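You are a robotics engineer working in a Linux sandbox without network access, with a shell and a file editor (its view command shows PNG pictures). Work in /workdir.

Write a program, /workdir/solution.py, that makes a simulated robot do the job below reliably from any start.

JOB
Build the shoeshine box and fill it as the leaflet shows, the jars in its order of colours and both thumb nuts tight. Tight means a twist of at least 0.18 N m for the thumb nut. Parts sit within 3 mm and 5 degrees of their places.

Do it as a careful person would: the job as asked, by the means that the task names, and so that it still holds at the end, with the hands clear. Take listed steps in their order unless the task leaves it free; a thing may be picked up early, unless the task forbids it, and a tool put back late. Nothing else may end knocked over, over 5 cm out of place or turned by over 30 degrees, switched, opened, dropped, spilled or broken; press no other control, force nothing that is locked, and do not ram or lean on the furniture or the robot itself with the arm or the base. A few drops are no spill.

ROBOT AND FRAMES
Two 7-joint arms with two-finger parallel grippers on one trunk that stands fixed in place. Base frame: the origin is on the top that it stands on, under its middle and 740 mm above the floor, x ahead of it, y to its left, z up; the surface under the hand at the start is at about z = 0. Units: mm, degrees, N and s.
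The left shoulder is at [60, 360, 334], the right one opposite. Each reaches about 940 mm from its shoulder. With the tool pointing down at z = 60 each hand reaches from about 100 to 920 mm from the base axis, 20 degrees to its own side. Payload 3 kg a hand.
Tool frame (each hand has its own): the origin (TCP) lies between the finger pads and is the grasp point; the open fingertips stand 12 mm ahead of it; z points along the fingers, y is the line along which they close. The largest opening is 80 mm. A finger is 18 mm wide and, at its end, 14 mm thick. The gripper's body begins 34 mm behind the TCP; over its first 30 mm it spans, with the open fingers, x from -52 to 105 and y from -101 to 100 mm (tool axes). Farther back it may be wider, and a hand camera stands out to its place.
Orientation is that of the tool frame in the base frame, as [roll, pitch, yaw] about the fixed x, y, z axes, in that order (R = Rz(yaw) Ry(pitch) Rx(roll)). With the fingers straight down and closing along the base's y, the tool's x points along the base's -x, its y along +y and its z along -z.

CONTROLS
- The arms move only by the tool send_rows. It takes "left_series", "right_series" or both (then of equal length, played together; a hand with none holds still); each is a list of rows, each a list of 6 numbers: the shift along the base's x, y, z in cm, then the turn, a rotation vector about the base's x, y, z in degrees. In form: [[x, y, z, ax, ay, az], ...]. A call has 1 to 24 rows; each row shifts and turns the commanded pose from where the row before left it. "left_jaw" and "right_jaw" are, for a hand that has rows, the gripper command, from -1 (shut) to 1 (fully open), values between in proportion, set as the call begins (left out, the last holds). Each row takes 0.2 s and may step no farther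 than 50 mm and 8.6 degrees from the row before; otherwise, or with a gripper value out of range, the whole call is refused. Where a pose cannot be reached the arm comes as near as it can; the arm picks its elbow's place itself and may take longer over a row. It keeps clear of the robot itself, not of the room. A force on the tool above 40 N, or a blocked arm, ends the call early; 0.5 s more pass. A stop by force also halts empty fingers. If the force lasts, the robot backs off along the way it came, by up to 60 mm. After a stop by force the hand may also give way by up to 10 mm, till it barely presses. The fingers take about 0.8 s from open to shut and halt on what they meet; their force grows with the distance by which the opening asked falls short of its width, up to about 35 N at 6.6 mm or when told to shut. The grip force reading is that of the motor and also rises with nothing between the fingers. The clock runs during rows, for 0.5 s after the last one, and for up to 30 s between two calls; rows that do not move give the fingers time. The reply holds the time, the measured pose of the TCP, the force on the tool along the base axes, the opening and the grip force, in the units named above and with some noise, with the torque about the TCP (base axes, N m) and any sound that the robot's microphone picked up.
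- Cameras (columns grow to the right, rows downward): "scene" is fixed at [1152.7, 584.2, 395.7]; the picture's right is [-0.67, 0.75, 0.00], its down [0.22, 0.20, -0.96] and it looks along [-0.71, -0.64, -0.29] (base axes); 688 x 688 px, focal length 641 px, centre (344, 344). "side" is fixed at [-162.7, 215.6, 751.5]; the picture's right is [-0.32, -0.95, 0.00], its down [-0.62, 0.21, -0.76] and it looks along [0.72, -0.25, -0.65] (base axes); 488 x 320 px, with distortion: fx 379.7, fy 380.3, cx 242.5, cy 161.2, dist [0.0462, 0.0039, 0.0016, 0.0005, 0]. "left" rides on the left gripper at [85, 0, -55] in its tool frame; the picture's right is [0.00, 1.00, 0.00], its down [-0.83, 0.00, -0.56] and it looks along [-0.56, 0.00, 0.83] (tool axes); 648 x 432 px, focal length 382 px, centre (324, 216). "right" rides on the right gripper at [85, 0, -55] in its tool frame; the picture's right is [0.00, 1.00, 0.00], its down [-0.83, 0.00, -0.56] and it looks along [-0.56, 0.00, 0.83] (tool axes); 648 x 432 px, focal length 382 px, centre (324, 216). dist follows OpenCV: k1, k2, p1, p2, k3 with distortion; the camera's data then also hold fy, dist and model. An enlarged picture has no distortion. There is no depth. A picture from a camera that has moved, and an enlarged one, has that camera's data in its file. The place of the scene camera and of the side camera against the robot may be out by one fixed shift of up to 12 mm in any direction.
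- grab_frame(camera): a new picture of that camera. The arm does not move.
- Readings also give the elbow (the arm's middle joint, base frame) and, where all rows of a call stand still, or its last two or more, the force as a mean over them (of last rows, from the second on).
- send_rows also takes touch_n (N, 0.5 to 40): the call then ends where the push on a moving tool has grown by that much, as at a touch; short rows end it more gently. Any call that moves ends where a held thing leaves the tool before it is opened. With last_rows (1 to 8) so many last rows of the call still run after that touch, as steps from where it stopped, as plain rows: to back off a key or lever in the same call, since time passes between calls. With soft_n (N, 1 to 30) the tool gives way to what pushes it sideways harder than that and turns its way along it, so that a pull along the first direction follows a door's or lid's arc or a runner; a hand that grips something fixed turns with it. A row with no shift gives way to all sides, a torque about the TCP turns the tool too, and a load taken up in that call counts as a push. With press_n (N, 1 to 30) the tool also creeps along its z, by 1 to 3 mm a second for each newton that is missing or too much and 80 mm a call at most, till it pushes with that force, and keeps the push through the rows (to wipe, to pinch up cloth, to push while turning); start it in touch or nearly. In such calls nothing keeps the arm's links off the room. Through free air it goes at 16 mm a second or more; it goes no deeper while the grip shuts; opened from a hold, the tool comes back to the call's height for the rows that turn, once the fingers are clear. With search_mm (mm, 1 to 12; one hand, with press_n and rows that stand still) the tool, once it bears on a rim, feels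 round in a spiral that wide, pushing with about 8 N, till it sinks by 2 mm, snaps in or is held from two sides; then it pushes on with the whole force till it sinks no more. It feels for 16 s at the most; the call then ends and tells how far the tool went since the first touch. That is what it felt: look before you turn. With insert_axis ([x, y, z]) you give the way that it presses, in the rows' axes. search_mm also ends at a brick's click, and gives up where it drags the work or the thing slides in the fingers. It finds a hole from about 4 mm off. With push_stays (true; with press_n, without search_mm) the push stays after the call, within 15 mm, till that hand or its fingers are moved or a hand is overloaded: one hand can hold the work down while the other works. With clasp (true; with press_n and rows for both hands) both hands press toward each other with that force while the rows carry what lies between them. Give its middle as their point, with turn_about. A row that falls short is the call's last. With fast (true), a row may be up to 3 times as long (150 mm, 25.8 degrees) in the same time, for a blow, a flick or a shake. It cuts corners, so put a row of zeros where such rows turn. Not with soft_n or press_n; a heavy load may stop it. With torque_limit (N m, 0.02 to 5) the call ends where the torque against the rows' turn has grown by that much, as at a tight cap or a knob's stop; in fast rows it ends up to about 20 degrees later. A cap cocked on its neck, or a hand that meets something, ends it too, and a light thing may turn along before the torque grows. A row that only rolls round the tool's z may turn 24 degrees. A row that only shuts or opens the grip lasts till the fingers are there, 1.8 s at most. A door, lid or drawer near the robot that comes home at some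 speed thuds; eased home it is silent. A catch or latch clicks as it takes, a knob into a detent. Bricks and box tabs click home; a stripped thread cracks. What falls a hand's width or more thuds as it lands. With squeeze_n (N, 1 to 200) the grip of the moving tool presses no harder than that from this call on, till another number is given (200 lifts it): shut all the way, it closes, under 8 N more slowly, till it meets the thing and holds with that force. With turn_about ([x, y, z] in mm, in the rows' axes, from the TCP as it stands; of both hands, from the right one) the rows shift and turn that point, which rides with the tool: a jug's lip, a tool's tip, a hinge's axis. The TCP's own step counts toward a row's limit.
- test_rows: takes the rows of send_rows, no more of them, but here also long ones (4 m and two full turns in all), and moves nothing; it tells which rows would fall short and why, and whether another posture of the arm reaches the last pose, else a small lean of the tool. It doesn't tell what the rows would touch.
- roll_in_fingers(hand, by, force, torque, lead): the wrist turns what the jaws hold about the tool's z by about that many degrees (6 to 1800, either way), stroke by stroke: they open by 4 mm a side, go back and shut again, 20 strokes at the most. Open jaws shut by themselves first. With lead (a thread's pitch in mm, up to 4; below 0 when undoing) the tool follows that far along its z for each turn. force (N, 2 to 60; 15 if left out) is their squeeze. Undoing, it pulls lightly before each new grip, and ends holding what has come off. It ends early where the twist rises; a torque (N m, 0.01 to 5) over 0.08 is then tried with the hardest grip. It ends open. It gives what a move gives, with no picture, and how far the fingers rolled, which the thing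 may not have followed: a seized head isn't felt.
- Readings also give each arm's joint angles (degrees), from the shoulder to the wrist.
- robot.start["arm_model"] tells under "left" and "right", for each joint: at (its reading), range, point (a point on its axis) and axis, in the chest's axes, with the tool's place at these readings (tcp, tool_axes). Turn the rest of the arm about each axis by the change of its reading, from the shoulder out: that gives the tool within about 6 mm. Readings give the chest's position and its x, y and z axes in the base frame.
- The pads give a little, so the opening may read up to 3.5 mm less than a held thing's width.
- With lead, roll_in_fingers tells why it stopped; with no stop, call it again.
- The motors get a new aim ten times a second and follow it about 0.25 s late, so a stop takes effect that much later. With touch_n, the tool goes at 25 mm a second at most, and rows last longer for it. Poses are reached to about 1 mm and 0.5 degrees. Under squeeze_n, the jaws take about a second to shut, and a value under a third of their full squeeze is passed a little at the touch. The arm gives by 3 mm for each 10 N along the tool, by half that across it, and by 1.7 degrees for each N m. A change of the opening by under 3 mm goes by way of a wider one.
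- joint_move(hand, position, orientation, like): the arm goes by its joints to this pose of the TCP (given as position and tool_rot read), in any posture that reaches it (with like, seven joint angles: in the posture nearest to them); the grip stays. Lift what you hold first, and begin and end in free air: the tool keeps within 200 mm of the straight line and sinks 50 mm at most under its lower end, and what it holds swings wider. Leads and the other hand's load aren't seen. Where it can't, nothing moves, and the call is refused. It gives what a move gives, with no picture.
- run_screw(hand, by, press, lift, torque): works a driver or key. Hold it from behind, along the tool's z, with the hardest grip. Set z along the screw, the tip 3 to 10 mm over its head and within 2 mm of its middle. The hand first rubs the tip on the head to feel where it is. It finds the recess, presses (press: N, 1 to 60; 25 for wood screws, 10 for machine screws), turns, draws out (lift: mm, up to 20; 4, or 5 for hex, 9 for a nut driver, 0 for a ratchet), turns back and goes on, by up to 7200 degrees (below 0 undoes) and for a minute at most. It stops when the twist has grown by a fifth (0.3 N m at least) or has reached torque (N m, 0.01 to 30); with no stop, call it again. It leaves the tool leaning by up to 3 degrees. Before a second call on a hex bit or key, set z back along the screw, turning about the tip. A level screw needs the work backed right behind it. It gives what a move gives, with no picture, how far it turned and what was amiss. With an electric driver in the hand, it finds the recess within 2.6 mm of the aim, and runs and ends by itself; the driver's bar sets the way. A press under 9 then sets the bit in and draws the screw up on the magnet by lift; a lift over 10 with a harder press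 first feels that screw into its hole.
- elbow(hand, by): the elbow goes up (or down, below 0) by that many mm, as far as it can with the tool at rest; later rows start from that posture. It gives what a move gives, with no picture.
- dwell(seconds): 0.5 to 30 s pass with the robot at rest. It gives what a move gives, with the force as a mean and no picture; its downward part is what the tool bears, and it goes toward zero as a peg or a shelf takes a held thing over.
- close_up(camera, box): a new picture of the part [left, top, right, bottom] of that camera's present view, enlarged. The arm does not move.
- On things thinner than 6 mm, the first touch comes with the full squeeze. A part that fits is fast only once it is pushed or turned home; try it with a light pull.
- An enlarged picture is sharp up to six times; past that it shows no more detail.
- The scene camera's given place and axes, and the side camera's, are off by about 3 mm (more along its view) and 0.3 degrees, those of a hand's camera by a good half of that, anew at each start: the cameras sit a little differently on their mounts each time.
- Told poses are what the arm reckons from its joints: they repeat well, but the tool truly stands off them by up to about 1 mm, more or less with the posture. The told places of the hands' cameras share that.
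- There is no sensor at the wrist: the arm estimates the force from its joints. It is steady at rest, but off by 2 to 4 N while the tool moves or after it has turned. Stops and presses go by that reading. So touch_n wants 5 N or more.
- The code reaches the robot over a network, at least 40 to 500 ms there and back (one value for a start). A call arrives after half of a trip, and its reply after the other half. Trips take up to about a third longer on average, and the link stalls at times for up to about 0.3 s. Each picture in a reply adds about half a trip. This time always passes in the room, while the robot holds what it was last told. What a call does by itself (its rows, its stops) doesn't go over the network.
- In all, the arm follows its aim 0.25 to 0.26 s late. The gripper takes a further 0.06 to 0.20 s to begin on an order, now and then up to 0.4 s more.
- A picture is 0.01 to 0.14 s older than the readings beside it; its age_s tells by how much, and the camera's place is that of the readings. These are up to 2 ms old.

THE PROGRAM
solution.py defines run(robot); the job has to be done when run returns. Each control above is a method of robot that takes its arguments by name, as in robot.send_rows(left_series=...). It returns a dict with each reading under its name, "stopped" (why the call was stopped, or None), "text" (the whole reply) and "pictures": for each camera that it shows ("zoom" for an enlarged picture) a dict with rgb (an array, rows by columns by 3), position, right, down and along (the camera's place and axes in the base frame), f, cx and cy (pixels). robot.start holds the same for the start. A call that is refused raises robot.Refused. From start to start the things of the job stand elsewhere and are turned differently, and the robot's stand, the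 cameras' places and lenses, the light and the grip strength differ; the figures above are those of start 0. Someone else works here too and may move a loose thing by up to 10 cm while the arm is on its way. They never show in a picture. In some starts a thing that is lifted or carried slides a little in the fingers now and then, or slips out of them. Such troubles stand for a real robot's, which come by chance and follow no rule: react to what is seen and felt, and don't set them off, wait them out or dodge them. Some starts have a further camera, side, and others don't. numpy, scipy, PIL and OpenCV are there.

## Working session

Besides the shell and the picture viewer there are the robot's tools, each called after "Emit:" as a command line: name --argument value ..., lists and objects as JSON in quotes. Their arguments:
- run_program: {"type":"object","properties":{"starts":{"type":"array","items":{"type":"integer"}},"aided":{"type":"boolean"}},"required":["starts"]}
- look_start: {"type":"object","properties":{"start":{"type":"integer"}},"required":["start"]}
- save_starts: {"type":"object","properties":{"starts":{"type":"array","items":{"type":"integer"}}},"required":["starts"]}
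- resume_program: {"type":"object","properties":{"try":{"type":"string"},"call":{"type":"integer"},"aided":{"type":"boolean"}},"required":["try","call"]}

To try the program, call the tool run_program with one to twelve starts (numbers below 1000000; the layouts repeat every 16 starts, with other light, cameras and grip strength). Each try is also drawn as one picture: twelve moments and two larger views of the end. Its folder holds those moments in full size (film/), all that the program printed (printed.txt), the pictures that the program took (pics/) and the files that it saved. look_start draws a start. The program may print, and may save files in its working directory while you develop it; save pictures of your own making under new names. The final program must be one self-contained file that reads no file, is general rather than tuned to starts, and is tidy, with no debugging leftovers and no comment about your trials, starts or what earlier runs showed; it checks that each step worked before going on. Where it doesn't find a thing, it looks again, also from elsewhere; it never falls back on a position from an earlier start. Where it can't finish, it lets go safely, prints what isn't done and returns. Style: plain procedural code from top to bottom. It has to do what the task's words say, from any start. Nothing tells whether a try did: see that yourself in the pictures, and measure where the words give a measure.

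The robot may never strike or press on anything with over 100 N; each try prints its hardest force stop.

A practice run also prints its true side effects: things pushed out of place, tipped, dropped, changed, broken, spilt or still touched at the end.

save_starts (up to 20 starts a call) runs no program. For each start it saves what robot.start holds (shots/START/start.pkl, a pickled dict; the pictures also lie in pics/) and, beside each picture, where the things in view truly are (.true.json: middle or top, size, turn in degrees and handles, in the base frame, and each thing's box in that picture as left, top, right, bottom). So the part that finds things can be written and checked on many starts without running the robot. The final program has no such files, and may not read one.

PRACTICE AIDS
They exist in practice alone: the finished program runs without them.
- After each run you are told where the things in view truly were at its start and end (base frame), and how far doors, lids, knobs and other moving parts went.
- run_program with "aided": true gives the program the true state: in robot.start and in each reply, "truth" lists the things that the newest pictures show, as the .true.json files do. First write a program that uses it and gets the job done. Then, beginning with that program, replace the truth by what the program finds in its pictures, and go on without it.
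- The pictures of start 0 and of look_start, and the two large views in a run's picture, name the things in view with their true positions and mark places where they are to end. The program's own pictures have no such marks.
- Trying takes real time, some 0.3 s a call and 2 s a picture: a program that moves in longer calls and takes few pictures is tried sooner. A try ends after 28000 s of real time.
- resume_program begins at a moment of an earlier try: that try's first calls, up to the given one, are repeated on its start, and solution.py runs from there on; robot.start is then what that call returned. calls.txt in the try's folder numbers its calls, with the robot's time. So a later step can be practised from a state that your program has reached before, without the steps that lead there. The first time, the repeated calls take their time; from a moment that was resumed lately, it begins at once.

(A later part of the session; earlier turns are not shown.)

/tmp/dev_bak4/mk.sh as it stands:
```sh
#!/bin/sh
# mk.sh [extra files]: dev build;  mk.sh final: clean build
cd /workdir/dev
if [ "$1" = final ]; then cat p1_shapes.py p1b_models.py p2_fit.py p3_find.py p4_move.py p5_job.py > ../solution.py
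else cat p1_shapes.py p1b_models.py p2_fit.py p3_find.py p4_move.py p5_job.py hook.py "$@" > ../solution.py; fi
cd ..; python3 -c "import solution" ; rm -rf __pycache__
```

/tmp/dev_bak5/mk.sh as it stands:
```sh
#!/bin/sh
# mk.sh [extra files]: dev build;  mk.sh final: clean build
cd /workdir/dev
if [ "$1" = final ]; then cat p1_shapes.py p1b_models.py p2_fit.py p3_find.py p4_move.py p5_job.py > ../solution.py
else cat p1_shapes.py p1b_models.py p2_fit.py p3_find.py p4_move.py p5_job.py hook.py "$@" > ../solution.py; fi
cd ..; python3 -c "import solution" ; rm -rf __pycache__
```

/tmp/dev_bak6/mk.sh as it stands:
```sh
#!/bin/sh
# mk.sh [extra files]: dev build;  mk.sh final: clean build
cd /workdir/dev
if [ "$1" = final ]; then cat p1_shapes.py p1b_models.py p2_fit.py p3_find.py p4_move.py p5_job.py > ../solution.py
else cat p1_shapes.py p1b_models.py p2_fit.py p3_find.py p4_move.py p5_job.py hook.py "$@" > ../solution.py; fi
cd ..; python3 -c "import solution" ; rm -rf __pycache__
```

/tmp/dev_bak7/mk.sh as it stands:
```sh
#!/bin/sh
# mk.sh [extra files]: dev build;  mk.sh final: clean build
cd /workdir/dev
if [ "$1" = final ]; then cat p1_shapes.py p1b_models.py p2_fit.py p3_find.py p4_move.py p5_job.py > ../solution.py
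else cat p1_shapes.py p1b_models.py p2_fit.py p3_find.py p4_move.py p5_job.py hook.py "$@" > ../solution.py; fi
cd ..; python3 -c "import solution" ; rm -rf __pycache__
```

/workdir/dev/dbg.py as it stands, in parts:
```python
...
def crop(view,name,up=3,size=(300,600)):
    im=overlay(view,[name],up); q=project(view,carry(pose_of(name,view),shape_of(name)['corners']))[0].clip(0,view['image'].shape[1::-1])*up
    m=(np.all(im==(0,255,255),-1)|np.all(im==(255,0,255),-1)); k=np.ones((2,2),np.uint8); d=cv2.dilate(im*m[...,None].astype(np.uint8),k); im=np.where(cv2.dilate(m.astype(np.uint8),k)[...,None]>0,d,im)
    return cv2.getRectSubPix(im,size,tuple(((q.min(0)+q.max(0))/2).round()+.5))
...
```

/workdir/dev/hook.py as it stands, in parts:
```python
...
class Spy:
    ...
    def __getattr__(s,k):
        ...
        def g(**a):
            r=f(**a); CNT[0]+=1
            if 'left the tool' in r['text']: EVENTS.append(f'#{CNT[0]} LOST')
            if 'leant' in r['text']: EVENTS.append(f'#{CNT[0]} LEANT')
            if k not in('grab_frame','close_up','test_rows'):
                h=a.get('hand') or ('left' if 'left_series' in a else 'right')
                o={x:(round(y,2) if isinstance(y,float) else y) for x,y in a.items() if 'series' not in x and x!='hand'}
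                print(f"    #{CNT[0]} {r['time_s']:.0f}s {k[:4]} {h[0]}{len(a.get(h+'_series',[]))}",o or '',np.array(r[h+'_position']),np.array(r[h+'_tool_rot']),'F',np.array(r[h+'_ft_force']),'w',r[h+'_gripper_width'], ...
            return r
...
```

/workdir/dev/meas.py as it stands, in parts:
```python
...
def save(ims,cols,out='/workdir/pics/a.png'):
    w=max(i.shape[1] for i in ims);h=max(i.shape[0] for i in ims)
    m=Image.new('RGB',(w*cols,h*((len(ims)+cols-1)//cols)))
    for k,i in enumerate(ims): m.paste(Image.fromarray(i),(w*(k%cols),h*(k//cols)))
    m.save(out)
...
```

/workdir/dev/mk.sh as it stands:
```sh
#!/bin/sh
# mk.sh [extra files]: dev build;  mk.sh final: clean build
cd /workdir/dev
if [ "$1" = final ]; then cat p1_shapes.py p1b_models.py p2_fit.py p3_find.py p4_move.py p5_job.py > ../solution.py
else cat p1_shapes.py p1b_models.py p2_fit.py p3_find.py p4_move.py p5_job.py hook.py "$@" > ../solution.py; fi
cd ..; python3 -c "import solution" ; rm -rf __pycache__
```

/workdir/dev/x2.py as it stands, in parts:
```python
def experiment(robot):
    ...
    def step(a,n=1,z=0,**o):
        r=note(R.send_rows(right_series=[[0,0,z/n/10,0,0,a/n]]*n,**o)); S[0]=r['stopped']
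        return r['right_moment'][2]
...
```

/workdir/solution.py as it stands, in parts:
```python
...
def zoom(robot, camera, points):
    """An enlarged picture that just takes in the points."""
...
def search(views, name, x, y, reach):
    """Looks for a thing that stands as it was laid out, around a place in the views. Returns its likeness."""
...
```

View /workdir/runs/032_start72/film.png

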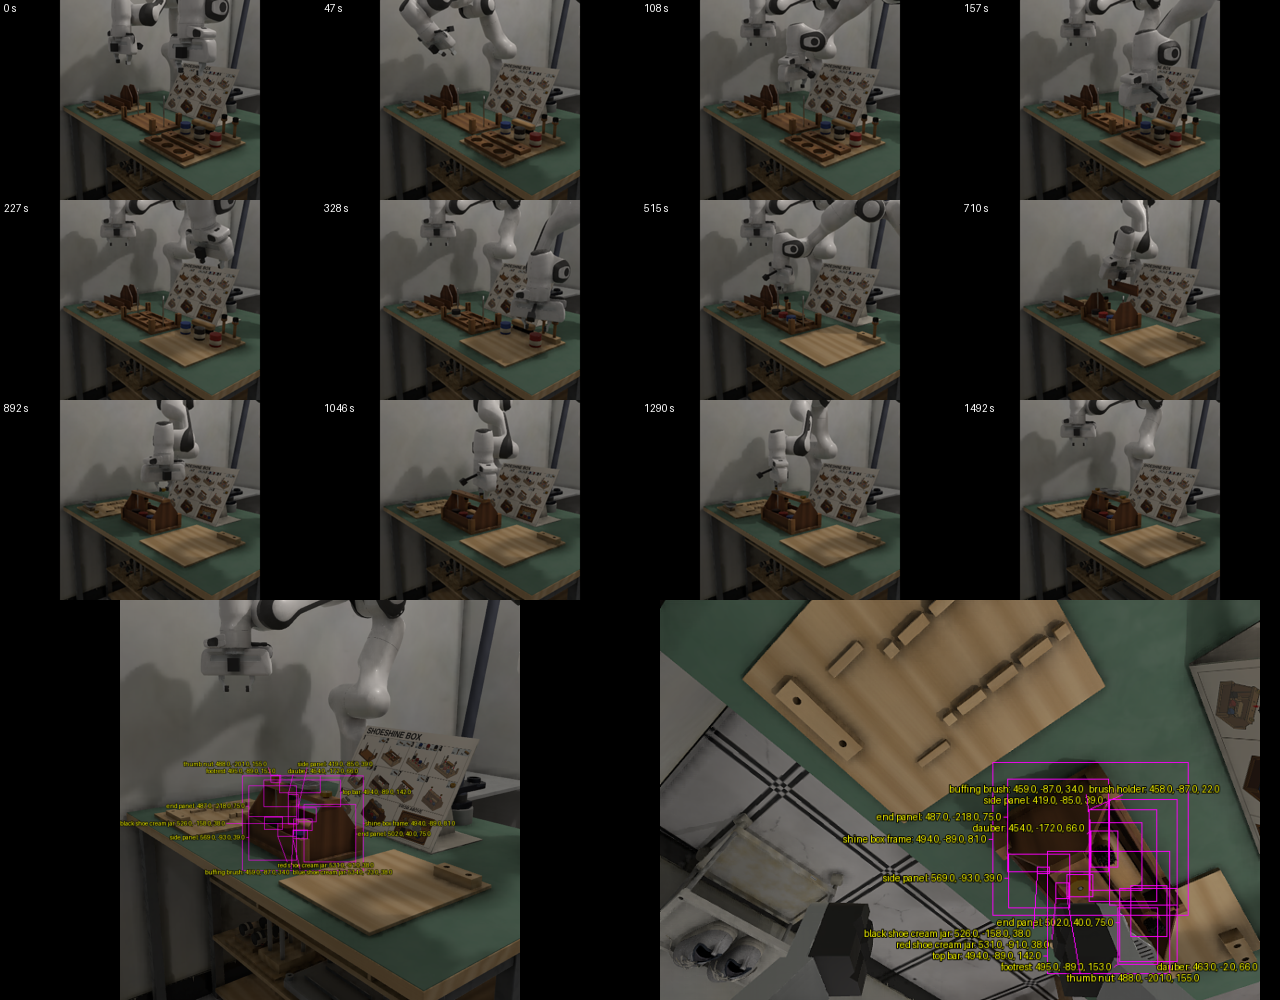

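```bash
cd /workdir/dev; ./mk.sh final; cd ..; cp solution.py /tmp/final_v1.py; wc -l solution.py; grep -n -i -E 'print|open\(|pickle|truth|trial|debug|earlier' solution.py; grep -n '#' solution.py | grep -v -- '-----' | cut -c1-140; python3 - <<'E'
import ast
s=open('solution.py').read(); t=ast.parse(s)
names=[n.name for n in t.body if isinstance(n,ast.FunctionDef)]+[x.id for n in t.body if isinstance(n,ast.Assign) for x in n.targets if isinstance(x,ast.Name)]
loads={n.id for n in ast.walk(t) if isinstance(n,ast.Name) and isinstance(n.ctx,ast.Load)}
print('unused',[n for n in names if n not in loads], repr(s[-30:]))
E
```

```text
1452 solution.py
1452:    print(f"Not done: {undone}." if undone else "The box is built and filled, and both nuts are tight.")
60:# A piece is (lines, tubes, solids): straight edges, upright cylinders whose
61:# outline depends on the view, and the corners of convex bodies that hide things.
222:things = {}     # name: its kind, what it is on (a hand, "frame" or None) and its pose on that
223:mounts = {}     # camera: how it truly sits, against its told place
224:readings = {}   # the newest readings of the robot
449:# A paint is its share of red less that of blue, its share of green (percent) and its log brightness,
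450:# then how far each of them may differ.
458:# Points in each kind of thing that show its paint.
591:BOARD = 9.0         # the height of the boards on which the parts are laid out
592:LOWEST_WAY = 68.0   # clears the racks and stands, and the jars wherever they may have been put
838:# Where each hand looks first, and for what: name, kind and paint.
853:IN_SIGHT = (340, -420), (640, 400)   # the corners of the stretch of table that a hand can look straight down on
856:# How far things may be off when they are fitted: three shifts and three turns.
864:PLAIN = 0.6     # a likeness that leaves no doubt
865:FOUND = 0.35    # the least from afar
866:SEEN = 0.4      # from near by
867:FAINT = 0.27    # and between the fingers
868:HEAVIEST = 11   # N; a part that pulls harder than this is caught in something
869:THREAD = 7.5    # how far a nut runs down its rod
871:TIGHT = 0.2     # N m, with a margin over what the job asks
unused [] 'd, and both nuts are tight.")\n'
```

Emit:
run_program --starts '[74,75,76,77,78,79]'

```text
start 74: the program ran to its end; ended at 1608 s after 732 calls; force stops 0; side effects: none; picture: runs/033_start74/film.png
truly, at the start (base frame, mm): shine box frame middle [489.0, -89.0, 81.0], turned 90.0 degrees; side panel middle [500.0, -403.0, 34.0], turned 90.0 degrees; end panel middle [412.0, -403.0, 70.0], turned 90.0 degrees; dauber middle [383.0, 270.0, 61.0], turned -92.0 degrees; side panel middle [456.0, -403.0, 34.0], turned 90.0 degrees; end panel middle [368.0, -403.0, 70.0], turned 90.0 degrees; dauber middle [385.0, 325.0, 61.0], turned -92.0 degrees; jar holder middle [633.0, 206.0, 17.0], turned 88.0 degrees; brush holder middle [547.0, 209.0, 17.0], turned 88.0 degrees; black shoe cream jar middle [464.0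, 212.0, 33.0], turned -92.0 degrees; red shoe cream jar middle [467.0, 297.0, 33.0], turned -92.0 degrees; blue shoe cream jar middle [461.0, 127.0, 33.0], turned -92.0 degrees; buffing brush middle [379.0, 155.0, 29.0], turned 88.0 degrees; top bar middle [560.0, -403.0, 23.0], turned 90.0 degrees; footrest middle [637.0, -448.0, 28.0], turned 90.0 degrees; thumb nut middle [637.0, -341.0, 16.0], turned -90.0 degrees
truly, at the end (base frame, mm): shine box frame middle [491.0, -90.0, 81.0], turned 89.0 degrees; side panel middle [566.0, -92.0, 39.0], turned 89.0 degrees; end panel middle [492.0, 38.0, 75.0], turned -1.0 degrees; dauber middle [455.0, -5.0, 66.0], turned -138.0 degrees; side panel middle [416.0, -91.0, 39.0], turned 90.0 degrees; end panel middle [490.0, -219.0, 75.0], turned -1.0 degrees; dauber middle [455.0, -175.0, 66.0], turned 164.0 degrees; jar holder middle [527.0, -91.0, 22.0], turned 89.0 degrees; brush holder middle [455.0, -90.0, 22.0], turned 90.0 degrees; black shoe cream jar middle [526.0, -160.0, 38.0], turned -105.0 degrees; red shoe cream jar middle [527.0, -92.0, 38.0], turned -30.0 degrees; blue shoe cream jar middle [529.0, -23.0, 38.0], turned -76.0 degrees; buffing brush middle [455.0, -90.0, 34.0], turned 90.0 degrees; top bar middle [491.0, -91.0, 142.0], turned 90.0 degrees; footrest middle [491.0, -91.0, 153.0], turned 90.0 degrees; thumb nut middle [492.0, 22.0, 155.0], turned -153.0 degrees
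The box is built and filled, and both nuts are tight.

start 75: the program ran to its end; ended at 1525 s after 844 calls; force stops 0; side effects: none; picture: runs/033_start75/film.png
truly, at the start (base frame, mm): shine box frame middle [482.0, -84.0, 81.0], turned 89.0 degrees; side panel middle [500.0, -403.0, 34.0], turned 90.0 degrees; end panel middle [412.0, -403.0, 70.0], turned 90.0 degrees; dauber middle [377.0, 272.0, 61.0], turned -90.0 degrees; side panel middle [456.0, -403.0, 34.0], turned 90.0 degrees; end panel middle [368.0, -403.0, 70.0], turned 90.0 degrees; dauber middle [378.0, 327.0, 61.0], turned -90.0 degrees; jar holder middle [629.0, 215.0, 17.0], turned 90.0 degrees; brush holder middle [543.0, 216.0, 17.0], turned 90.0 degrees; black shoe cream jar middle [460.0, 216.0, 33.0], turned -90.0 degrees; red shoe cream jar middle [461.0, 301.0, 33.0], turned -90.0 degrees; blue shoe cream jar middle [459.0, 131.0, 33.0], turned -90.0 degrees; buffing brush middle [377.0, 157.0, 29.0], turned 90.0 degrees; top bar middle [560.0, -403.0, 23.0], turned 90.0 degrees; footrest middle [637.0, -448.0, 28.0], turned 90.0 degrees; thumb nut middle [637.0, -341.0, 16.0], turned -90.0 degrees
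truly, at the end (base frame, mm): shine box frame middle [482.0, -85.0, 81.0], turned 89.0 degrees; side panel middle [558.0, -86.0, 39.0], turned 89.0 degrees; end panel middle [485.0, 44.0, 75.0], turned -1.0 degrees; dauber middle [449.0, 1.0, 66.0], turned -137.0 degrees; side panel middle [407.0, -83.0, 39.0], turned 89.0 degrees; end panel middle [479.0, -214.0, 75.0], turned -1.0 degrees; dauber middle [445.0, -169.0, 66.0], turned 163.0 degrees; jar holder middle [518.0, -86.0, 22.0], turned 89.0 degrees; brush holder middle [447.0, -84.0, 22.0], turned 89.0 degrees; black shoe cream jar middle [516.0, -153.0, 38.0], turned -104.0 degrees; red shoe cream jar middle [518.0, -85.0, 38.0], turned -31.0 degrees; blue shoe cream jar middle [520.0, -17.0, 38.0], turned -119.0 degrees; buffing brush middle [447.0, -82.0, 34.0], turned 89.0 degrees; top bar middle [482.0, -86.0, 142.0], turned 89.0 degrees; footrest middle [483.0, -85.0, 153.0], turned 89.0 degrees; thumb nut middle [485.0, 27.0, 155.0], turned -140.0 degrees
The box is built and filled, and both nuts are tight.

start 76: the program ran to its end; ended at 1439 s after 744 calls; force stops 0; side effects: none; picture: runs/033_start76/film.png
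truly, at the start (base frame, mm): shine box frame middle [500.0, -93.0, 81.0], turned 90.0 degrees; side panel middle [500.0, -403.0, 34.0], turned 90.0 degrees; end panel middle [412.0, -403.0, 70.0], turned 90.0 degrees; dauber middle [384.0, 263.0, 61.0], turned -86.0 degrees; side panel middle [456.0, -403.0, 34.0], turned 90.0 degrees; end panel middle [368.0, -403.0, 70.0], turned 90.0 degrees; dauber middle [380.0, 318.0, 61.0], turned -86.0 degrees; jar holder middle [639.0, 226.0, 17.0], turned 94.0 degrees; brush holder middle [553.0, 220.0, 17.0], turned 94.0 degrees; black shoe cream jar middle [470.0, 214.0, 33.0], turned -86.0 degrees; red shoe cream jar middle [464.0, 299.0, 33.0], turned -86.0 degrees; blue shoe cream jar middle [477.0, 129.0, 33.0], turned -86.0 degrees; buffing brush middle [392.0, 148.0, 29.0], turned 94.0 degrees; top bar middle [560.0, -403.0, 23.0], turned 90.0 degrees; footrest middle [637.0, -448.0, 28.0], turned 90.0 degrees; thumb nut middle [637.0, -341.0, 16.0], turned -90.0 degrees
truly, at the end (base frame, mm): shine box frame middle [501.0, -92.0, 81.0], turned 89.0 degrees; side panel middle [576.0, -93.0, 39.0], turned 89.0 degrees; end panel middle [503.0, 37.0, 75.0], turned -1.0 degrees; dauber middle [464.0, -177.0, 66.0], turned 167.0 degrees; side panel middle [426.0, -91.0, 39.0], turned 90.0 degrees; end panel middle [500.0, -221.0, 75.0], turned -1.0 degrees; dauber middle [465.0, -6.0, 66.0], turned -133.0 degrees; jar holder middle [537.0, -92.0, 22.0], turned 89.0 degrees; brush holder middle [465.0, -91.0, 22.0], turned 89.0 degrees; black shoe cream jar middle [536.0, -160.0, 38.0], turned -97.0 degrees; red shoe cream jar middle [537.0, -93.0, 38.0], turned -39.0 degrees; blue shoe cream jar middle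 [537.0, -24.0, 38.0], turned -69.0 degrees; buffing brush middle [466.0, -91.0, 34.0], turned 90.0 degrees; top bar middle [501.0, -92.0, 142.0], turned 90.0 degrees; footrest middle [501.0, -92.0, 153.0], turned 89.0 degrees; thumb nut middle [500.0, -204.0, 155.0], turned -121.0 degrees
The box is built and filled, and both nuts are tight.

start 77: the program ran to its end; ended at 1441 s after 715 calls; force stops 0; side effects: none; picture: runs/033_start77/film.png
truly, at the start (base frame, mm): shine box frame middle [500.0, -93.0, 81.0], turned 90.0 degrees; side panel middle [500.0, -403.0, 34.0], turned 90.0 degrees; end panel middle [412.0, -403.0, 70.0], turned 90.0 degrees; dauber middle [388.0, 277.0, 61.0], turned -94.0 degrees; side panel middle [456.0, -403.0, 34.0], turned 90.0 degrees; end panel middle [368.0, -403.0, 70.0], turned 90.0 degrees; dauber middle [391.0, 331.0, 61.0], turned -94.0 degrees; jar holder middle [636.0, 206.0, 17.0], turned 86.0 degrees; brush holder middle [550.0, 211.0, 17.0], turned 86.0 degrees; black shoe cream jar middle [467.0, 217.0, 33.0], turned -94.0 degrees; red shoe cream jar middle [473.0, 301.0, 33.0], turned -94.0 degrees; blue shoe cream jar middle [462.0, 132.0, 33.0], turned -94.0 degrees; buffing brush middle [381.0, 162.0, 29.0], turned 87.0 degrees; top bar middle [560.0, -403.0, 23.0], turned 90.0 degrees; footrest middle [637.0, -448.0, 28.0], turned 90.0 degrees; thumb nut middle [637.0, -341.0, 16.0], turned -90.0 degrees
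truly, at the end (base frame, mm): shine box frame middle [500.0, -93.0, 81.0], turned 90.0 degrees; side panel middle [575.0, -93.0, 39.0], turned 90.0 degrees; end panel middle [500.0, 36.0, 75.0], turned 0.0 degrees; dauber middle [464.0, -178.0, 66.0], turned 161.0 degrees; side panel middle [425.0, -93.0, 39.0], turned 90.0 degrees; end panel middle [500.0, -222.0, 75.0], turned 0.0 degrees; dauber middle [465.0, -8.0, 66.0], turned -138.0 degrees; jar holder middle [535.0, -93.0, 22.0], turned 90.0 degrees; brush holder middle [464.0, -92.0, 22.0], turned 90.0 degrees; black shoe cream jar middle [535.0, -161.0, 38.0], turned -108.0 degrees; red shoe cream jar middle [535.0, -93.0, 38.0], turned -32.0 degrees; blue shoe cream jar middle [535.0, -25.0, 38.0], turned -90.0 degrees; buffing brush middle [464.0, -92.0, 34.0], turned 90.0 degrees; top bar middle [499.0, -92.0, 142.0], turned 90.0 degrees; footrest middle [500.0, -93.0, 153.0], turned 90.0 degrees; thumb nut middle [500.0, 19.0, 155.0], turned -153.0 degrees
The box is built and filled, and both nuts are tight.

start 78: the program ran to its end; ended at 1435 s after 745 calls; force stops 0; side effects: none; picture: runs/033_start78/film.png
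truly, at the start (base frame, mm): shine box frame middle [485.0, -92.0, 81.0], turned 91.0 degrees; side panel middle [500.0, -403.0, 34.0], turned 90.0 degrees; end panel middle [412.0, -403.0, 70.0], turned 90.0 degrees; dauber middle [388.0, 267.0, 61.0], turned -88.0 degrees; side panel middle [456.0, -403.0, 34.0], turned 90.0 degrees; end panel middle [368.0, -403.0, 70.0], turned 90.0 degrees; dauber middle [385.0, 322.0, 61.0], turned -88.0 degrees; jar holder middle [642.0, 223.0, 17.0], turned 92.0 degrees; brush holder middle [556.0, 219.0, 17.0], turned 92.0 degrees; black shoe cream jar middle [473.0, 215.0, 33.0], turned -88.0 degrees; red shoe cream jar middle [469.0, 300.0, 33.0], turned -88.0 degrees; blue shoe cream jar middle [477.0, 130.0, 33.0], turned -88.0 degrees; buffing brush middle [393.0, 152.0, 29.0], turned 93.0 degrees; top bar middle [560.0, -403.0, 23.0], turned 90.0 degrees; footrest middle [637.0, -448.0, 28.0], turned 90.0 degrees; thumb nut middle [637.0, -341.0, 16.0], turned -90.0 degrees
truly, at the end (base frame, mm): shine box frame middle [486.0, -91.0, 81.0], turned 90.0 degrees; side panel middle [561.0, -91.0, 39.0], turned 90.0 degrees; end panel middle [485.0, 37.0, 75.0], turned 0.0 degrees; dauber middle [449.0, -7.0, 66.0], turned -133.0 degrees; side panel middle [411.0, -92.0, 39.0], turned 90.0 degrees; end panel middle [487.0, -220.0, 75.0], turned 0.0 degrees; dauber middle [450.0, -177.0, 66.0], turned 167.0 degrees; jar holder middle [521.0, -92.0, 22.0], turned 90.0 degrees; brush holder middle [450.0, -92.0, 22.0], turned 90.0 degrees; black shoe cream jar middle [522.0, -160.0, 38.0], turned -99.0 degrees; red shoe cream jar middle [522.0, -92.0, 38.0], turned -40.0 degrees; blue shoe cream jar middle [521.0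, -24.0, 38.0], turned -101.0 degrees; buffing brush middle [451.0, -92.0, 34.0], turned 90.0 degrees; top bar middle [486.0, -92.0, 142.0], turned 91.0 degrees; footrest middle [486.0, -91.0, 153.0], turned 90.0 degrees; thumb nut middle [485.0, 21.0, 155.0], turned -136.0 degrees
The box is built and filled, and both nuts are tight.

start 79: the program ran to its end; ended at 608 s after 346 calls; force stops 0; side effects: none; picture: runs/033_start79/film.png
truly, at the start (base frame, mm): shine box frame middle [488.0, -86.0, 81.0], turned 89.0 degrees; side panel middle [500.0, -403.0, 34.0], turned 90.0 degrees; end panel middle [412.0, -403.0, 70.0], turned 90.0 degrees; dauber middle [385.0, 272.0, 61.0], turned -90.0 degrees; side panel middle [456.0, -403.0, 34.0], turned 90.0 degrees; end panel middle [368.0, -403.0, 70.0], turned 90.0 degrees; dauber middle [385.0, 327.0, 61.0], turned -90.0 degrees; jar holder middle [637.0, 217.0, 17.0], turned 90.0 degrees; brush holder middle [551.0, 217.0, 17.0], turned 90.0 degrees; black shoe cream jar middle [468.0, 217.0, 33.0], turned -90.0 degrees; red shoe cream jar middle [468.0, 302.0, 33.0], turned -90.0 degrees; blue shoe cream jar middle [468.0, 132.0, 33.0], turned -90.0 degrees; buffing brush middle [385.0, 157.0, 29.0], turned 90.0 degrees; top bar middle [560.0, -403.0, 23.0], turned 90.0 degrees; footrest middle [637.0, -448.0, 28.0], turned 90.0 degrees; thumb nut middle [637.0, -341.0, 16.0], turned -90.0 degrees
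truly, at the end (base frame, mm): shine box frame middle [489.0, -86.0, 81.0], turned 89.0 degrees; side panel middle [500.0, -403.0, 34.0], turned 90.0 degrees; end panel middle [492.0, 43.0, 75.0], turned -1.0 degrees; dauber middle [452.0, -170.0, 66.0], turned 164.0 degrees; side panel middle [458.0, -403.0, 34.0], turned 90.0 degrees; end panel middle [418.0, -295.0, 43.0], turned 91.0 degrees; dauber middle [454.0, -1.0, 66.0], turned -135.0 degrees; jar holder middle [526.0, -87.0, 22.0], turned 89.0 degrees; brush holder middle [453.0, -86.0, 22.0], turned 89.0 degrees; black shoe cream jar middle [525.0, -155.0, 38.0], turned -104.0 degrees; red shoe cream jar middle [526.0, -88.0, 38.0], turned -27.0 degrees; blue shoe cream jar middle [527.0, -19.0, 38.0], turned -59.0 degrees; buffing brush middle [453.0, -86.0, 34.0], turned 89.0 degrees; top bar middle [560.0, -403.0, 23.0], turned 90.0 degrees; footrest middle [637.0, -448.0, 28.0], turned 90.0 degrees; thumb nut middle [637.0, -341.0, 16.0], turned -90.0 degrees
Not done: fitting the second end panel, the first side panel, the second side panel, the top bar, the first nut, the second nut, the footrest.
```

```bash
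cd /workdir/runs/033_start79; tail -36 calls.txt | tr '\n' ';' | sed 's/ s / /g; s/send_rows/S/g; s/test_rows/T/g; s/grab_frame/G/g'; echo; ls pics | tail -16 | tr '\n' ' '; python3 - <<'E'
from PIL import Image
import glob
f=sorted(glob.glob('pics/*.png')); im=Image.new('RGB',(1296,864))
for k,n in enumerate([f[-5],f[-2],f[-1]]): im.paste(Image.open(n),(648*(k%2),432*(k//2)))
g=sorted(glob.glob('film/*')); print(g[-4:])
e=Image.open([x for x in g if x.endswith('png') and Image.open(x).size==(688,688)][-2]).crop((40,290,340,490)).resize((648,432),Image.LANCZOS); im.paste(e,(648,432))
im.save('/workdir/pics/a.png')
E
```

```text
311 507.7 S;312 509.3 S;313 509.4 G;314 509.6 close_up;315 510.6 T;316 512.1 S;317 515.8 S;318 515.9 G;319 517.0 S;320 518.9 S;321 519.0 G;322 522.8 S;323 522.9 G;324 524.1 S;325 525.9 S;326 529.8 S;327 529.9 T;328 531.3 S;329 533.6 S;330 535.0 S;331 535.1 G;332 535.2 T;333 536.1 S;334 538.1 S;335 538.9 S;336 538.9 G;337 569.0 T;338 571.0 S;339 573.1 S;340 573.2 G;341 573.3 T;342 574.2 S;343 575.9 S;344 576.0 G;345 606.3 S;346 607.7 joint_move;
355_zoom.json 355_zoom.png 359_right.json 359_right.png 362_right.json 362_right.png 365_right.json 365_right.png 373_right.json 373_right.png 378_right.json 378_right.png 383_right.json 383_right.png 387_right.json 387_right.png ['film/08_317s.png', 'film/09_394s.png', 'film/10_494s.png', 'film/11_608s.png']Traceback (most recent call last):
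  File "<stdin>", line 6, in <module>
IndexError: list index out of range
```

View /workdir/pics/a.png

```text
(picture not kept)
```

```bash
cd /workdir/runs/033_start79; python3 - <<'E'
from PIL import Image
import glob
f=sorted(glob.glob('pics/*.png')); im=Image.new('RGB',(1296,432))
for k,n in enumerate([f[-2],f[-1]]): im.paste(Image.open(n),(648*k,0))
im.save('/workdir/pics/b.png')
E
cat pics/387_right.json | tr -d ' \n' | cut -c1-300
```

```text
{"position":[376.2,-258.0,303.2],"right":[0.0064,0.9926,-0.1213],"down":[0.9904,0.0104,0.1377],"along":[0.1379,-0.1211,-0.983],"f":382.4,"cx":324.0,"cy":216.0,"age_s":0.096}
```

View /workdir/pics/b.png

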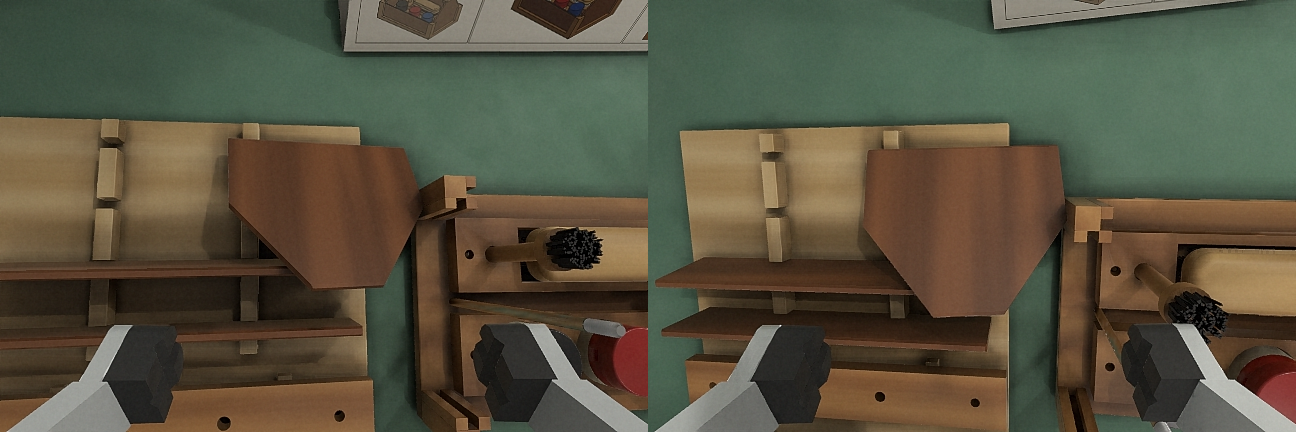

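Emit:
run_program --starts '[80,81,82,83,84,85]'

```text
start 80: the program ran to its end; ended at 1287 s after 775 calls; force stops 0; side effects: none; picture: runs/034_start80/film.png
truly, at the start (base frame, mm): shine box frame middle [500.0, -93.0, 81.0], turned 90.0 degrees; side panel middle [500.0, -403.0, 34.0], turned 90.0 degrees; end panel middle [412.0, -403.0, 70.0], turned 90.0 degrees; dauber middle [369.0, 276.0, 61.0], turned -91.0 degrees; side panel middle [456.0, -403.0, 34.0], turned 90.0 degrees; end panel middle [368.0, -403.0, 70.0], turned 90.0 degrees; dauber middle [370.0, 331.0, 61.0], turned -91.0 degrees; jar holder middle [621.0, 217.0, 17.0], turned 89.0 degrees; brush holder middle [535.0, 219.0, 17.0], turned 89.0 degrees; black shoe cream jar middle [452.0, 220.0, 33.0], turned -91.0 degrees; red shoe cream jar middle [453.0, 305.0, 33.0], turned -91.0 degrees; blue shoe cream jar middle [450.0, 135.0, 33.0], turned -91.0 degrees; buffing brush middle [368.0, 161.0, 29.0], turned 89.0 degrees; top bar middle [560.0, -403.0, 23.0], turned 90.0 degrees; footrest middle [637.0, -448.0, 28.0], turned 90.0 degrees; thumb nut middle [637.0, -341.0, 16.0], turned -90.0 degrees
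truly, at the end (base frame, mm): shine box frame middle [501.0, -93.0, 81.0], turned 90.0 degrees; side panel middle [576.0, -94.0, 39.0], turned 90.0 degrees; end panel middle [500.0, 36.0, 75.0], turned 0.0 degrees; dauber middle [465.0, -178.0, 66.0], turned 164.0 degrees; side panel middle [426.0, -93.0, 39.0], turned 90.0 degrees; end panel middle [501.0, -222.0, 75.0], turned 0.0 degrees; dauber middle [465.0, -8.0, 66.0], turned -135.0 degrees; jar holder middle [536.0, -93.0, 22.0], turned 90.0 degrees; brush holder middle [465.0, -93.0, 22.0], turned 90.0 degrees; black shoe cream jar middle [536.0, -162.0, 38.0], turned -102.0 degrees; red shoe cream jar middle [537.0, -94.0, 38.0], turned -31.0 degrees; blue shoe cream jar middle [537.0, -25.0, 38.0], turned -105.0 degrees; buffing brush middle [466.0, -93.0, 34.0], turned 90.0 degrees; top bar middle [500.0, -93.0, 142.0], turned 90.0 degrees; footrest middle [501.0, -92.0, 153.0], turned 90.0 degrees; thumb nut middle [501.0, 19.0, 155.0], turned -147.0 degrees
The box is built and filled, and both nuts are tight.

start 81: the program ran to its end; ended at 1311 s after 782 calls; force stops 0; side effects: none; picture: runs/034_start81/film.png
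truly, at the start (base frame, mm): shine box frame middle [480.0, -88.0, 81.0], turned 89.0 degrees; side panel middle [500.0, -403.0, 34.0], turned 90.0 degrees; end panel middle [412.0, -403.0, 70.0], turned 90.0 degrees; dauber middle [361.0, 273.0, 61.0], turned -88.0 degrees; side panel middle [456.0, -403.0, 34.0], turned 90.0 degrees; end panel middle [368.0, -403.0, 70.0], turned 90.0 degrees; dauber middle [359.0, 328.0, 61.0], turned -88.0 degrees; jar holder middle [615.0, 226.0, 17.0], turned 92.0 degrees; brush holder middle [529.0, 223.0, 17.0], turned 92.0 degrees; black shoe cream jar middle [446.0, 220.0, 33.0], turned -88.0 degrees; red shoe cream jar middle [443.0, 305.0, 33.0], turned -88.0 degrees; blue shoe cream jar middle [449.0, 136.0, 33.0], turned -88.0 degrees; buffing brush middle [365.0, 158.0, 29.0], turned 92.0 degrees; top bar middle [560.0, -403.0, 23.0], turned 90.0 degrees; footrest middle [637.0, -448.0, 28.0], turned 90.0 degrees; thumb nut middle [637.0, -341.0, 16.0], turned -90.0 degrees
truly, at the end (base frame, mm): shine box frame middle [482.0, -88.0, 81.0], turned 89.0 degrees; side panel middle [557.0, -91.0, 39.0], turned 89.0 degrees; end panel middle [485.0, 40.0, 75.0], turned -1.0 degrees; dauber middle [448.0, -3.0, 66.0], turned -134.0 degrees; side panel middle [406.0, -87.0, 39.0], turned 89.0 degrees; end panel middle [479.0, -217.0, 75.0], turned -1.0 degrees; dauber middle [443.0, -173.0, 66.0], turned 165.0 degrees; jar holder middle [517.0, -89.0, 22.0], turned 89.0 degrees; brush holder middle [446.0, -87.0, 22.0], turned 89.0 degrees; black shoe cream jar middle [515.0, -158.0, 38.0], turned -101.0 degrees; red shoe cream jar middle [518.0, -90.0, 38.0], turned -27.0 degrees; blue shoe cream jar middle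 [519.0, -21.0, 38.0], turned -86.0 degrees; buffing brush middle [446.0, -87.0, 34.0], turned 89.0 degrees; top bar middle [482.0, -88.0, 142.0], turned 88.0 degrees; footrest middle [481.0, -88.0, 153.0], turned 89.0 degrees; thumb nut middle [479.0, -200.0, 155.0], turned -120.0 degrees
The box is built and filled, and both nuts are tight.

start 82: the program ran to its end; ended at 1228 s after 721 calls; force stops 0; side effects: none; picture: runs/034_start82/film.png
truly, at the start (base frame, mm): shine box frame middle [500.0, -93.0, 81.0], turned 90.0 degrees; side panel middle [500.0, -403.0, 34.0], turned 90.0 degrees; end panel middle [412.0, -403.0, 70.0], turned 90.0 degrees; dauber middle [389.0, 262.0, 61.0], turned -86.0 degrees; side panel middle [456.0, -403.0, 34.0], turned 90.0 degrees; end panel middle [368.0, -403.0, 70.0], turned 90.0 degrees; dauber middle [385.0, 316.0, 61.0], turned -86.0 degrees; jar holder middle [644.0, 225.0, 17.0], turned 94.0 degrees; brush holder middle [559.0, 219.0, 17.0], turned 94.0 degrees; black shoe cream jar middle [476.0, 213.0, 33.0], turned -86.0 degrees; red shoe cream jar middle [470.0, 298.0, 33.0], turned -86.0 degrees; blue shoe cream jar middle [482.0, 128.0, 33.0], turned -86.0 degrees; buffing brush middle [397.0, 147.0, 29.0], turned 94.0 degrees; top bar middle [560.0, -403.0, 23.0], turned 90.0 degrees; footrest middle [637.0, -448.0, 28.0], turned 90.0 degrees; thumb nut middle [637.0, -341.0, 16.0], turned -90.0 degrees
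truly, at the end (base frame, mm): shine box frame middle [502.0, -94.0, 81.0], turned 90.0 degrees; side panel middle [576.0, -94.0, 39.0], turned 89.0 degrees; end panel middle [503.0, 35.0, 75.0], turned 0.0 degrees; dauber middle [466.0, -8.0, 66.0], turned -132.0 degrees; side panel middle [427.0, -93.0, 39.0], turned 90.0 degrees; end panel middle [501.0, -223.0, 75.0], turned 0.0 degrees; dauber middle [465.0, -178.0, 66.0], turned 168.0 degrees; jar holder middle [537.0, -94.0, 22.0], turned 90.0 degrees; brush holder middle [465.0, -93.0, 22.0], turned 90.0 degrees; black shoe cream jar middle [536.0, -162.0, 38.0], turned -99.0 degrees; red shoe cream jar middle [538.0, -94.0, 38.0], turned -41.0 degrees; blue shoe cream jar middle [538.0, -26.0, 38.0], turned -53.0 degrees; buffing brush middle [466.0, -93.0, 34.0], turned 89.0 degrees; top bar middle [501.0, -94.0, 142.0], turned 90.0 degrees; footrest middle [502.0, -93.0, 153.0], turned 90.0 degrees; thumb nut middle [501.0, -206.0, 155.0], turned -115.0 degrees
The box is built and filled, and both nuts are tight.

start 83: the program ran to its end; ended at 1265 s after 710 calls; force stops 0; side effects: none; picture: runs/034_start83/film.png
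truly, at the start (base frame, mm): shine box frame middle [474.0, -86.0, 81.0], turned 85.0 degrees; side panel middle [500.0, -403.0, 34.0], turned 90.0 degrees; end panel middle [412.0, -403.0, 70.0], turned 90.0 degrees; dauber middle [385.0, 272.0, 61.0], turned -90.0 degrees; side panel middle [456.0, -403.0, 34.0], turned 90.0 degrees; end panel middle [368.0, -403.0, 70.0], turned 90.0 degrees; dauber middle [385.0, 327.0, 61.0], turned -90.0 degrees; jar holder middle [637.0, 217.0, 17.0], turned 90.0 degrees; brush holder middle [551.0, 217.0, 17.0], turned 90.0 degrees; black shoe cream jar middle [468.0, 217.0, 33.0], turned -90.0 degrees; red shoe cream jar middle [468.0, 302.0, 33.0], turned -90.0 degrees; blue shoe cream jar middle [468.0, 132.0, 33.0], turned -90.0 degrees; buffing brush middle [385.0, 157.0, 29.0], turned 90.0 degrees; top bar middle [560.0, -403.0, 23.0], turned 90.0 degrees; footrest middle [637.0, -448.0, 28.0], turned 90.0 degrees; thumb nut middle [637.0, -341.0, 16.0], turned -90.0 degrees
truly, at the end (base frame, mm): shine box frame middle [475.0, -86.0, 81.0], turned 84.0 degrees; side panel middle [550.0, -94.0, 39.0], turned 84.0 degrees; end panel middle [489.0, 42.0, 75.0], turned -6.0 degrees; dauber middle [431.0, -167.0, 66.0], turned 159.0 degrees; side panel middle [401.0, -79.0, 39.0], turned 84.0 degrees; end panel middle [462.0, -214.0, 75.0], turned -6.0 degrees; dauber middle [449.0, 2.0, 66.0], turned -141.0 degrees; jar holder middle [512.0, -90.0, 22.0], turned 84.0 degrees; brush holder middle [440.0, -82.0, 22.0], turned 84.0 degrees; black shoe cream jar middle [505.0, -158.0, 38.0], turned -110.0 degrees; red shoe cream jar middle [512.0, -91.0, 38.0], turned -34.0 degrees; blue shoe cream jar middle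 [519.0, -23.0, 38.0], turned -49.0 degrees; buffing brush middle [441.0, -82.0, 34.0], turned 84.0 degrees; top bar middle [476.0, -86.0, 142.0], turned 84.0 degrees; footrest middle [476.0, -86.0, 153.0], turned 84.0 degrees; thumb nut middle [464.0, -198.0, 155.0], turned -129.0 degrees
The box is built and filled, and both nuts are tight.

start 84: the program ran to its end; ended at 1402 s after 726 calls; force stops 0; side effects: none; picture: runs/034_start84/film.png
truly, at the start (base frame, mm): shine box frame middle [478.0, -88.0, 81.0], turned 90.0 degrees; side panel middle [500.0, -403.0, 34.0], turned 90.0 degrees; end panel middle [412.0, -403.0, 70.0], turned 90.0 degrees; dauber middle [385.0, 272.0, 61.0], turned -90.0 degrees; side panel middle [456.0, -403.0, 34.0], turned 90.0 degrees; end panel middle [368.0, -403.0, 70.0], turned 90.0 degrees; dauber middle [385.0, 327.0, 61.0], turned -90.0 degrees; jar holder middle [637.0, 217.0, 17.0], turned 90.0 degrees; brush holder middle [551.0, 217.0, 17.0], turned 90.0 degrees; black shoe cream jar middle [468.0, 217.0, 33.0], turned -90.0 degrees; red shoe cream jar middle [468.0, 302.0, 33.0], turned -90.0 degrees; blue shoe cream jar middle [468.0, 132.0, 33.0], turned -90.0 degrees; buffing brush middle [385.0, 157.0, 29.0], turned 90.0 degrees; top bar middle [560.0, -403.0, 23.0], turned 90.0 degrees; footrest middle [637.0, -448.0, 28.0], turned 90.0 degrees; thumb nut middle [637.0, -341.0, 16.0], turned -90.0 degrees
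truly, at the end (base frame, mm): shine box frame middle [480.0, -88.0, 81.0], turned 90.0 degrees; side panel middle [555.0, -89.0, 39.0], turned 90.0 degrees; end panel middle [481.0, 41.0, 75.0], turned 0.0 degrees; dauber middle [445.0, -3.0, 66.0], turned -135.0 degrees; side panel middle [405.0, -87.0, 39.0], turned 90.0 degrees; end panel middle [479.0, -217.0, 75.0], turned 0.0 degrees; dauber middle [444.0, -173.0, 66.0], turned 165.0 degrees; jar holder middle [516.0, -88.0, 22.0], turned 90.0 degrees; brush holder middle [444.0, -88.0, 22.0], turned 90.0 degrees; black shoe cream jar middle [516.0, -156.0, 38.0], turned -102.0 degrees; red shoe cream jar middle [516.0, -89.0, 38.0], turned -28.0 degrees; blue shoe cream jar middle [517.0, -21.0, 38.0], turned -75.0 degrees; buffing brush middle [444.0, -87.0, 34.0], turned 90.0 degrees; top bar middle [480.0, -88.0, 142.0], turned 90.0 degrees; footrest middle [480.0, -87.0, 153.0], turned 90.0 degrees; thumb nut middle [479.0, -200.0, 155.0], turned -128.0 degrees
The box is built and filled, and both nuts are tight.

start 85: the program ran to its end; ended at 1334 s after 785 calls; force stops 0; side effects: none; picture: runs/034_start85/film.png
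truly, at the start (base frame, mm): shine box frame middle [500.0, -93.0, 81.0], turned 90.0 degrees; side panel middle [500.0, -403.0, 34.0], turned 90.0 degrees; end panel middle [412.0, -403.0, 70.0], turned 90.0 degrees; dauber middle [385.0, 272.0, 61.0], turned -90.0 degrees; side panel middle [456.0, -403.0, 34.0], turned 90.0 degrees; end panel middle [368.0, -403.0, 70.0], turned 90.0 degrees; dauber middle [385.0, 327.0, 61.0], turned -90.0 degrees; jar holder middle [637.0, 217.0, 17.0], turned 90.0 degrees; brush holder middle [551.0, 217.0, 17.0], turned 90.0 degrees; black shoe cream jar middle [468.0, 217.0, 33.0], turned -90.0 degrees; red shoe cream jar middle [468.0, 302.0, 33.0], turned -90.0 degrees; blue shoe cream jar middle [468.0, 132.0, 33.0], turned -90.0 degrees; buffing brush middle [385.0, 157.0, 29.0], turned 90.0 degrees; top bar middle [560.0, -403.0, 23.0], turned 90.0 degrees; footrest middle [637.0, -448.0, 28.0], turned 90.0 degrees; thumb nut middle [637.0, -341.0, 16.0], turned -90.0 degrees
truly, at the end (base frame, mm): shine box frame middle [502.0, -93.0, 81.0], turned 89.0 degrees; side panel middle [577.0, -93.0, 39.0], turned 89.0 degrees; end panel middle [504.0, 36.0, 75.0], turned -1.0 degrees; dauber middle [468.0, -8.0, 66.0], turned -135.0 degrees; side panel middle [427.0, -91.0, 39.0], turned 89.0 degrees; end panel middle [500.0, -222.0, 75.0], turned -1.0 degrees; dauber middle [465.0, -177.0, 66.0], turned 165.0 degrees; jar holder middle [538.0, -93.0, 22.0], turned 89.0 degrees; brush holder middle [467.0, -92.0, 22.0], turned 89.0 degrees; black shoe cream jar middle [536.0, -161.0, 38.0], turned -103.0 degrees; red shoe cream jar middle [539.0, -93.0, 38.0], turned -31.0 degrees; blue shoe cream jar middle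 [540.0, -25.0, 38.0], turned -87.0 degrees; buffing brush middle [467.0, -91.0, 34.0], turned 89.0 degrees; top bar middle [502.0, -93.0, 142.0], turned 89.0 degrees; footrest middle [502.0, -93.0, 153.0], turned 90.0 degrees; thumb nut middle [501.0, -205.0, 155.0], turned -118.0 degrees
The box is built and filled, and both nuts are tight.
```

```bash
cd /workdir; cmp solution.py /tmp/final_v1.py && cmp solution.py runs/034_start85/solution.py && echo same; python3 - <<'E'
from PIL import Image, ImageDraw
import glob,re
im=Image.new('RGB',(4*400,3*267))
for k,d in enumerate(sorted(glob.glob('runs/03[34]_start*'))):
    z=Image.open(sorted(glob.glob(d+'/pics/*zoom.png'),key=lambda f:int(re.search(r'(\d+)_zoom',f)[1]))[-1]).convert('RGB').resize((400,267),Image.LANCZOS)
    ImageDraw.Draw(z).text((4,250),d[-2:],fill=(255,255,0)); im.paste(z,(400*(k%4),267*(k//4)))
    c=[l.split() for l in open(d+'/calls.txt')]; s=''.join(x[3][0] for x in c)
    print(d[-2:],'searched again at',[c[m.start()][1] for m in re.finditer(r't+[sj]*gt+[sj]*g',s)][5:])
im.save('pics/c.png')
E
```

```text
same
74 searched again at ['414.4']
75 searched again at ['296.8', '709.5']
76 searched again at ['122.7']
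77 searched again at []
78 searched again at ['178.6']
79 searched again at ['529.9', '569.0']
80 searched again at ['114.7']
81 searched again at ['665.1', '728.5', '756.5']
82 searched again at ['108.4']
83 searched again at []
84 searched again at []
85 searched again at []
```

View /workdir/pics/c.png

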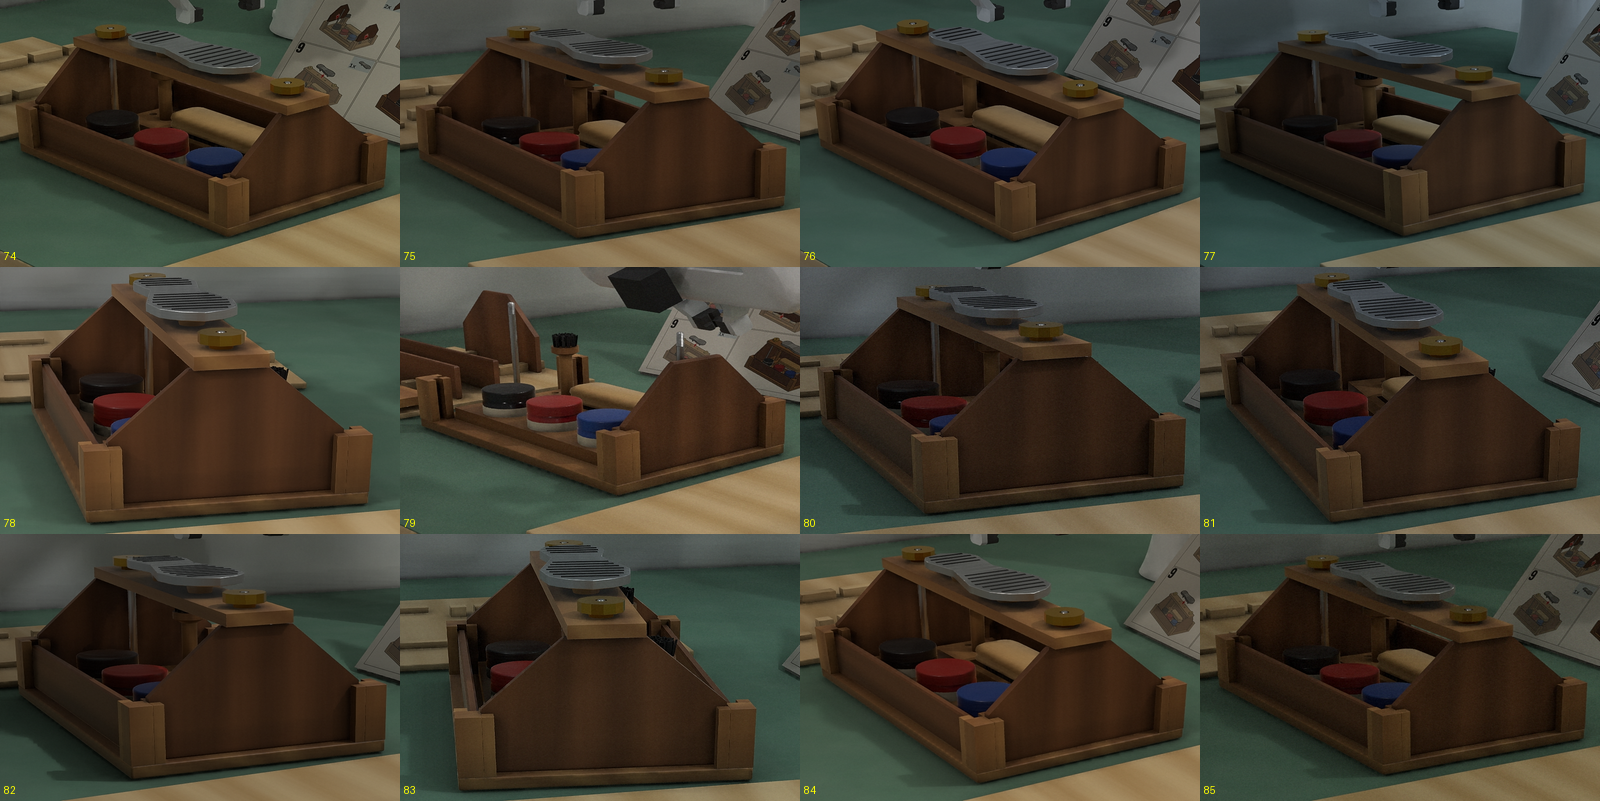

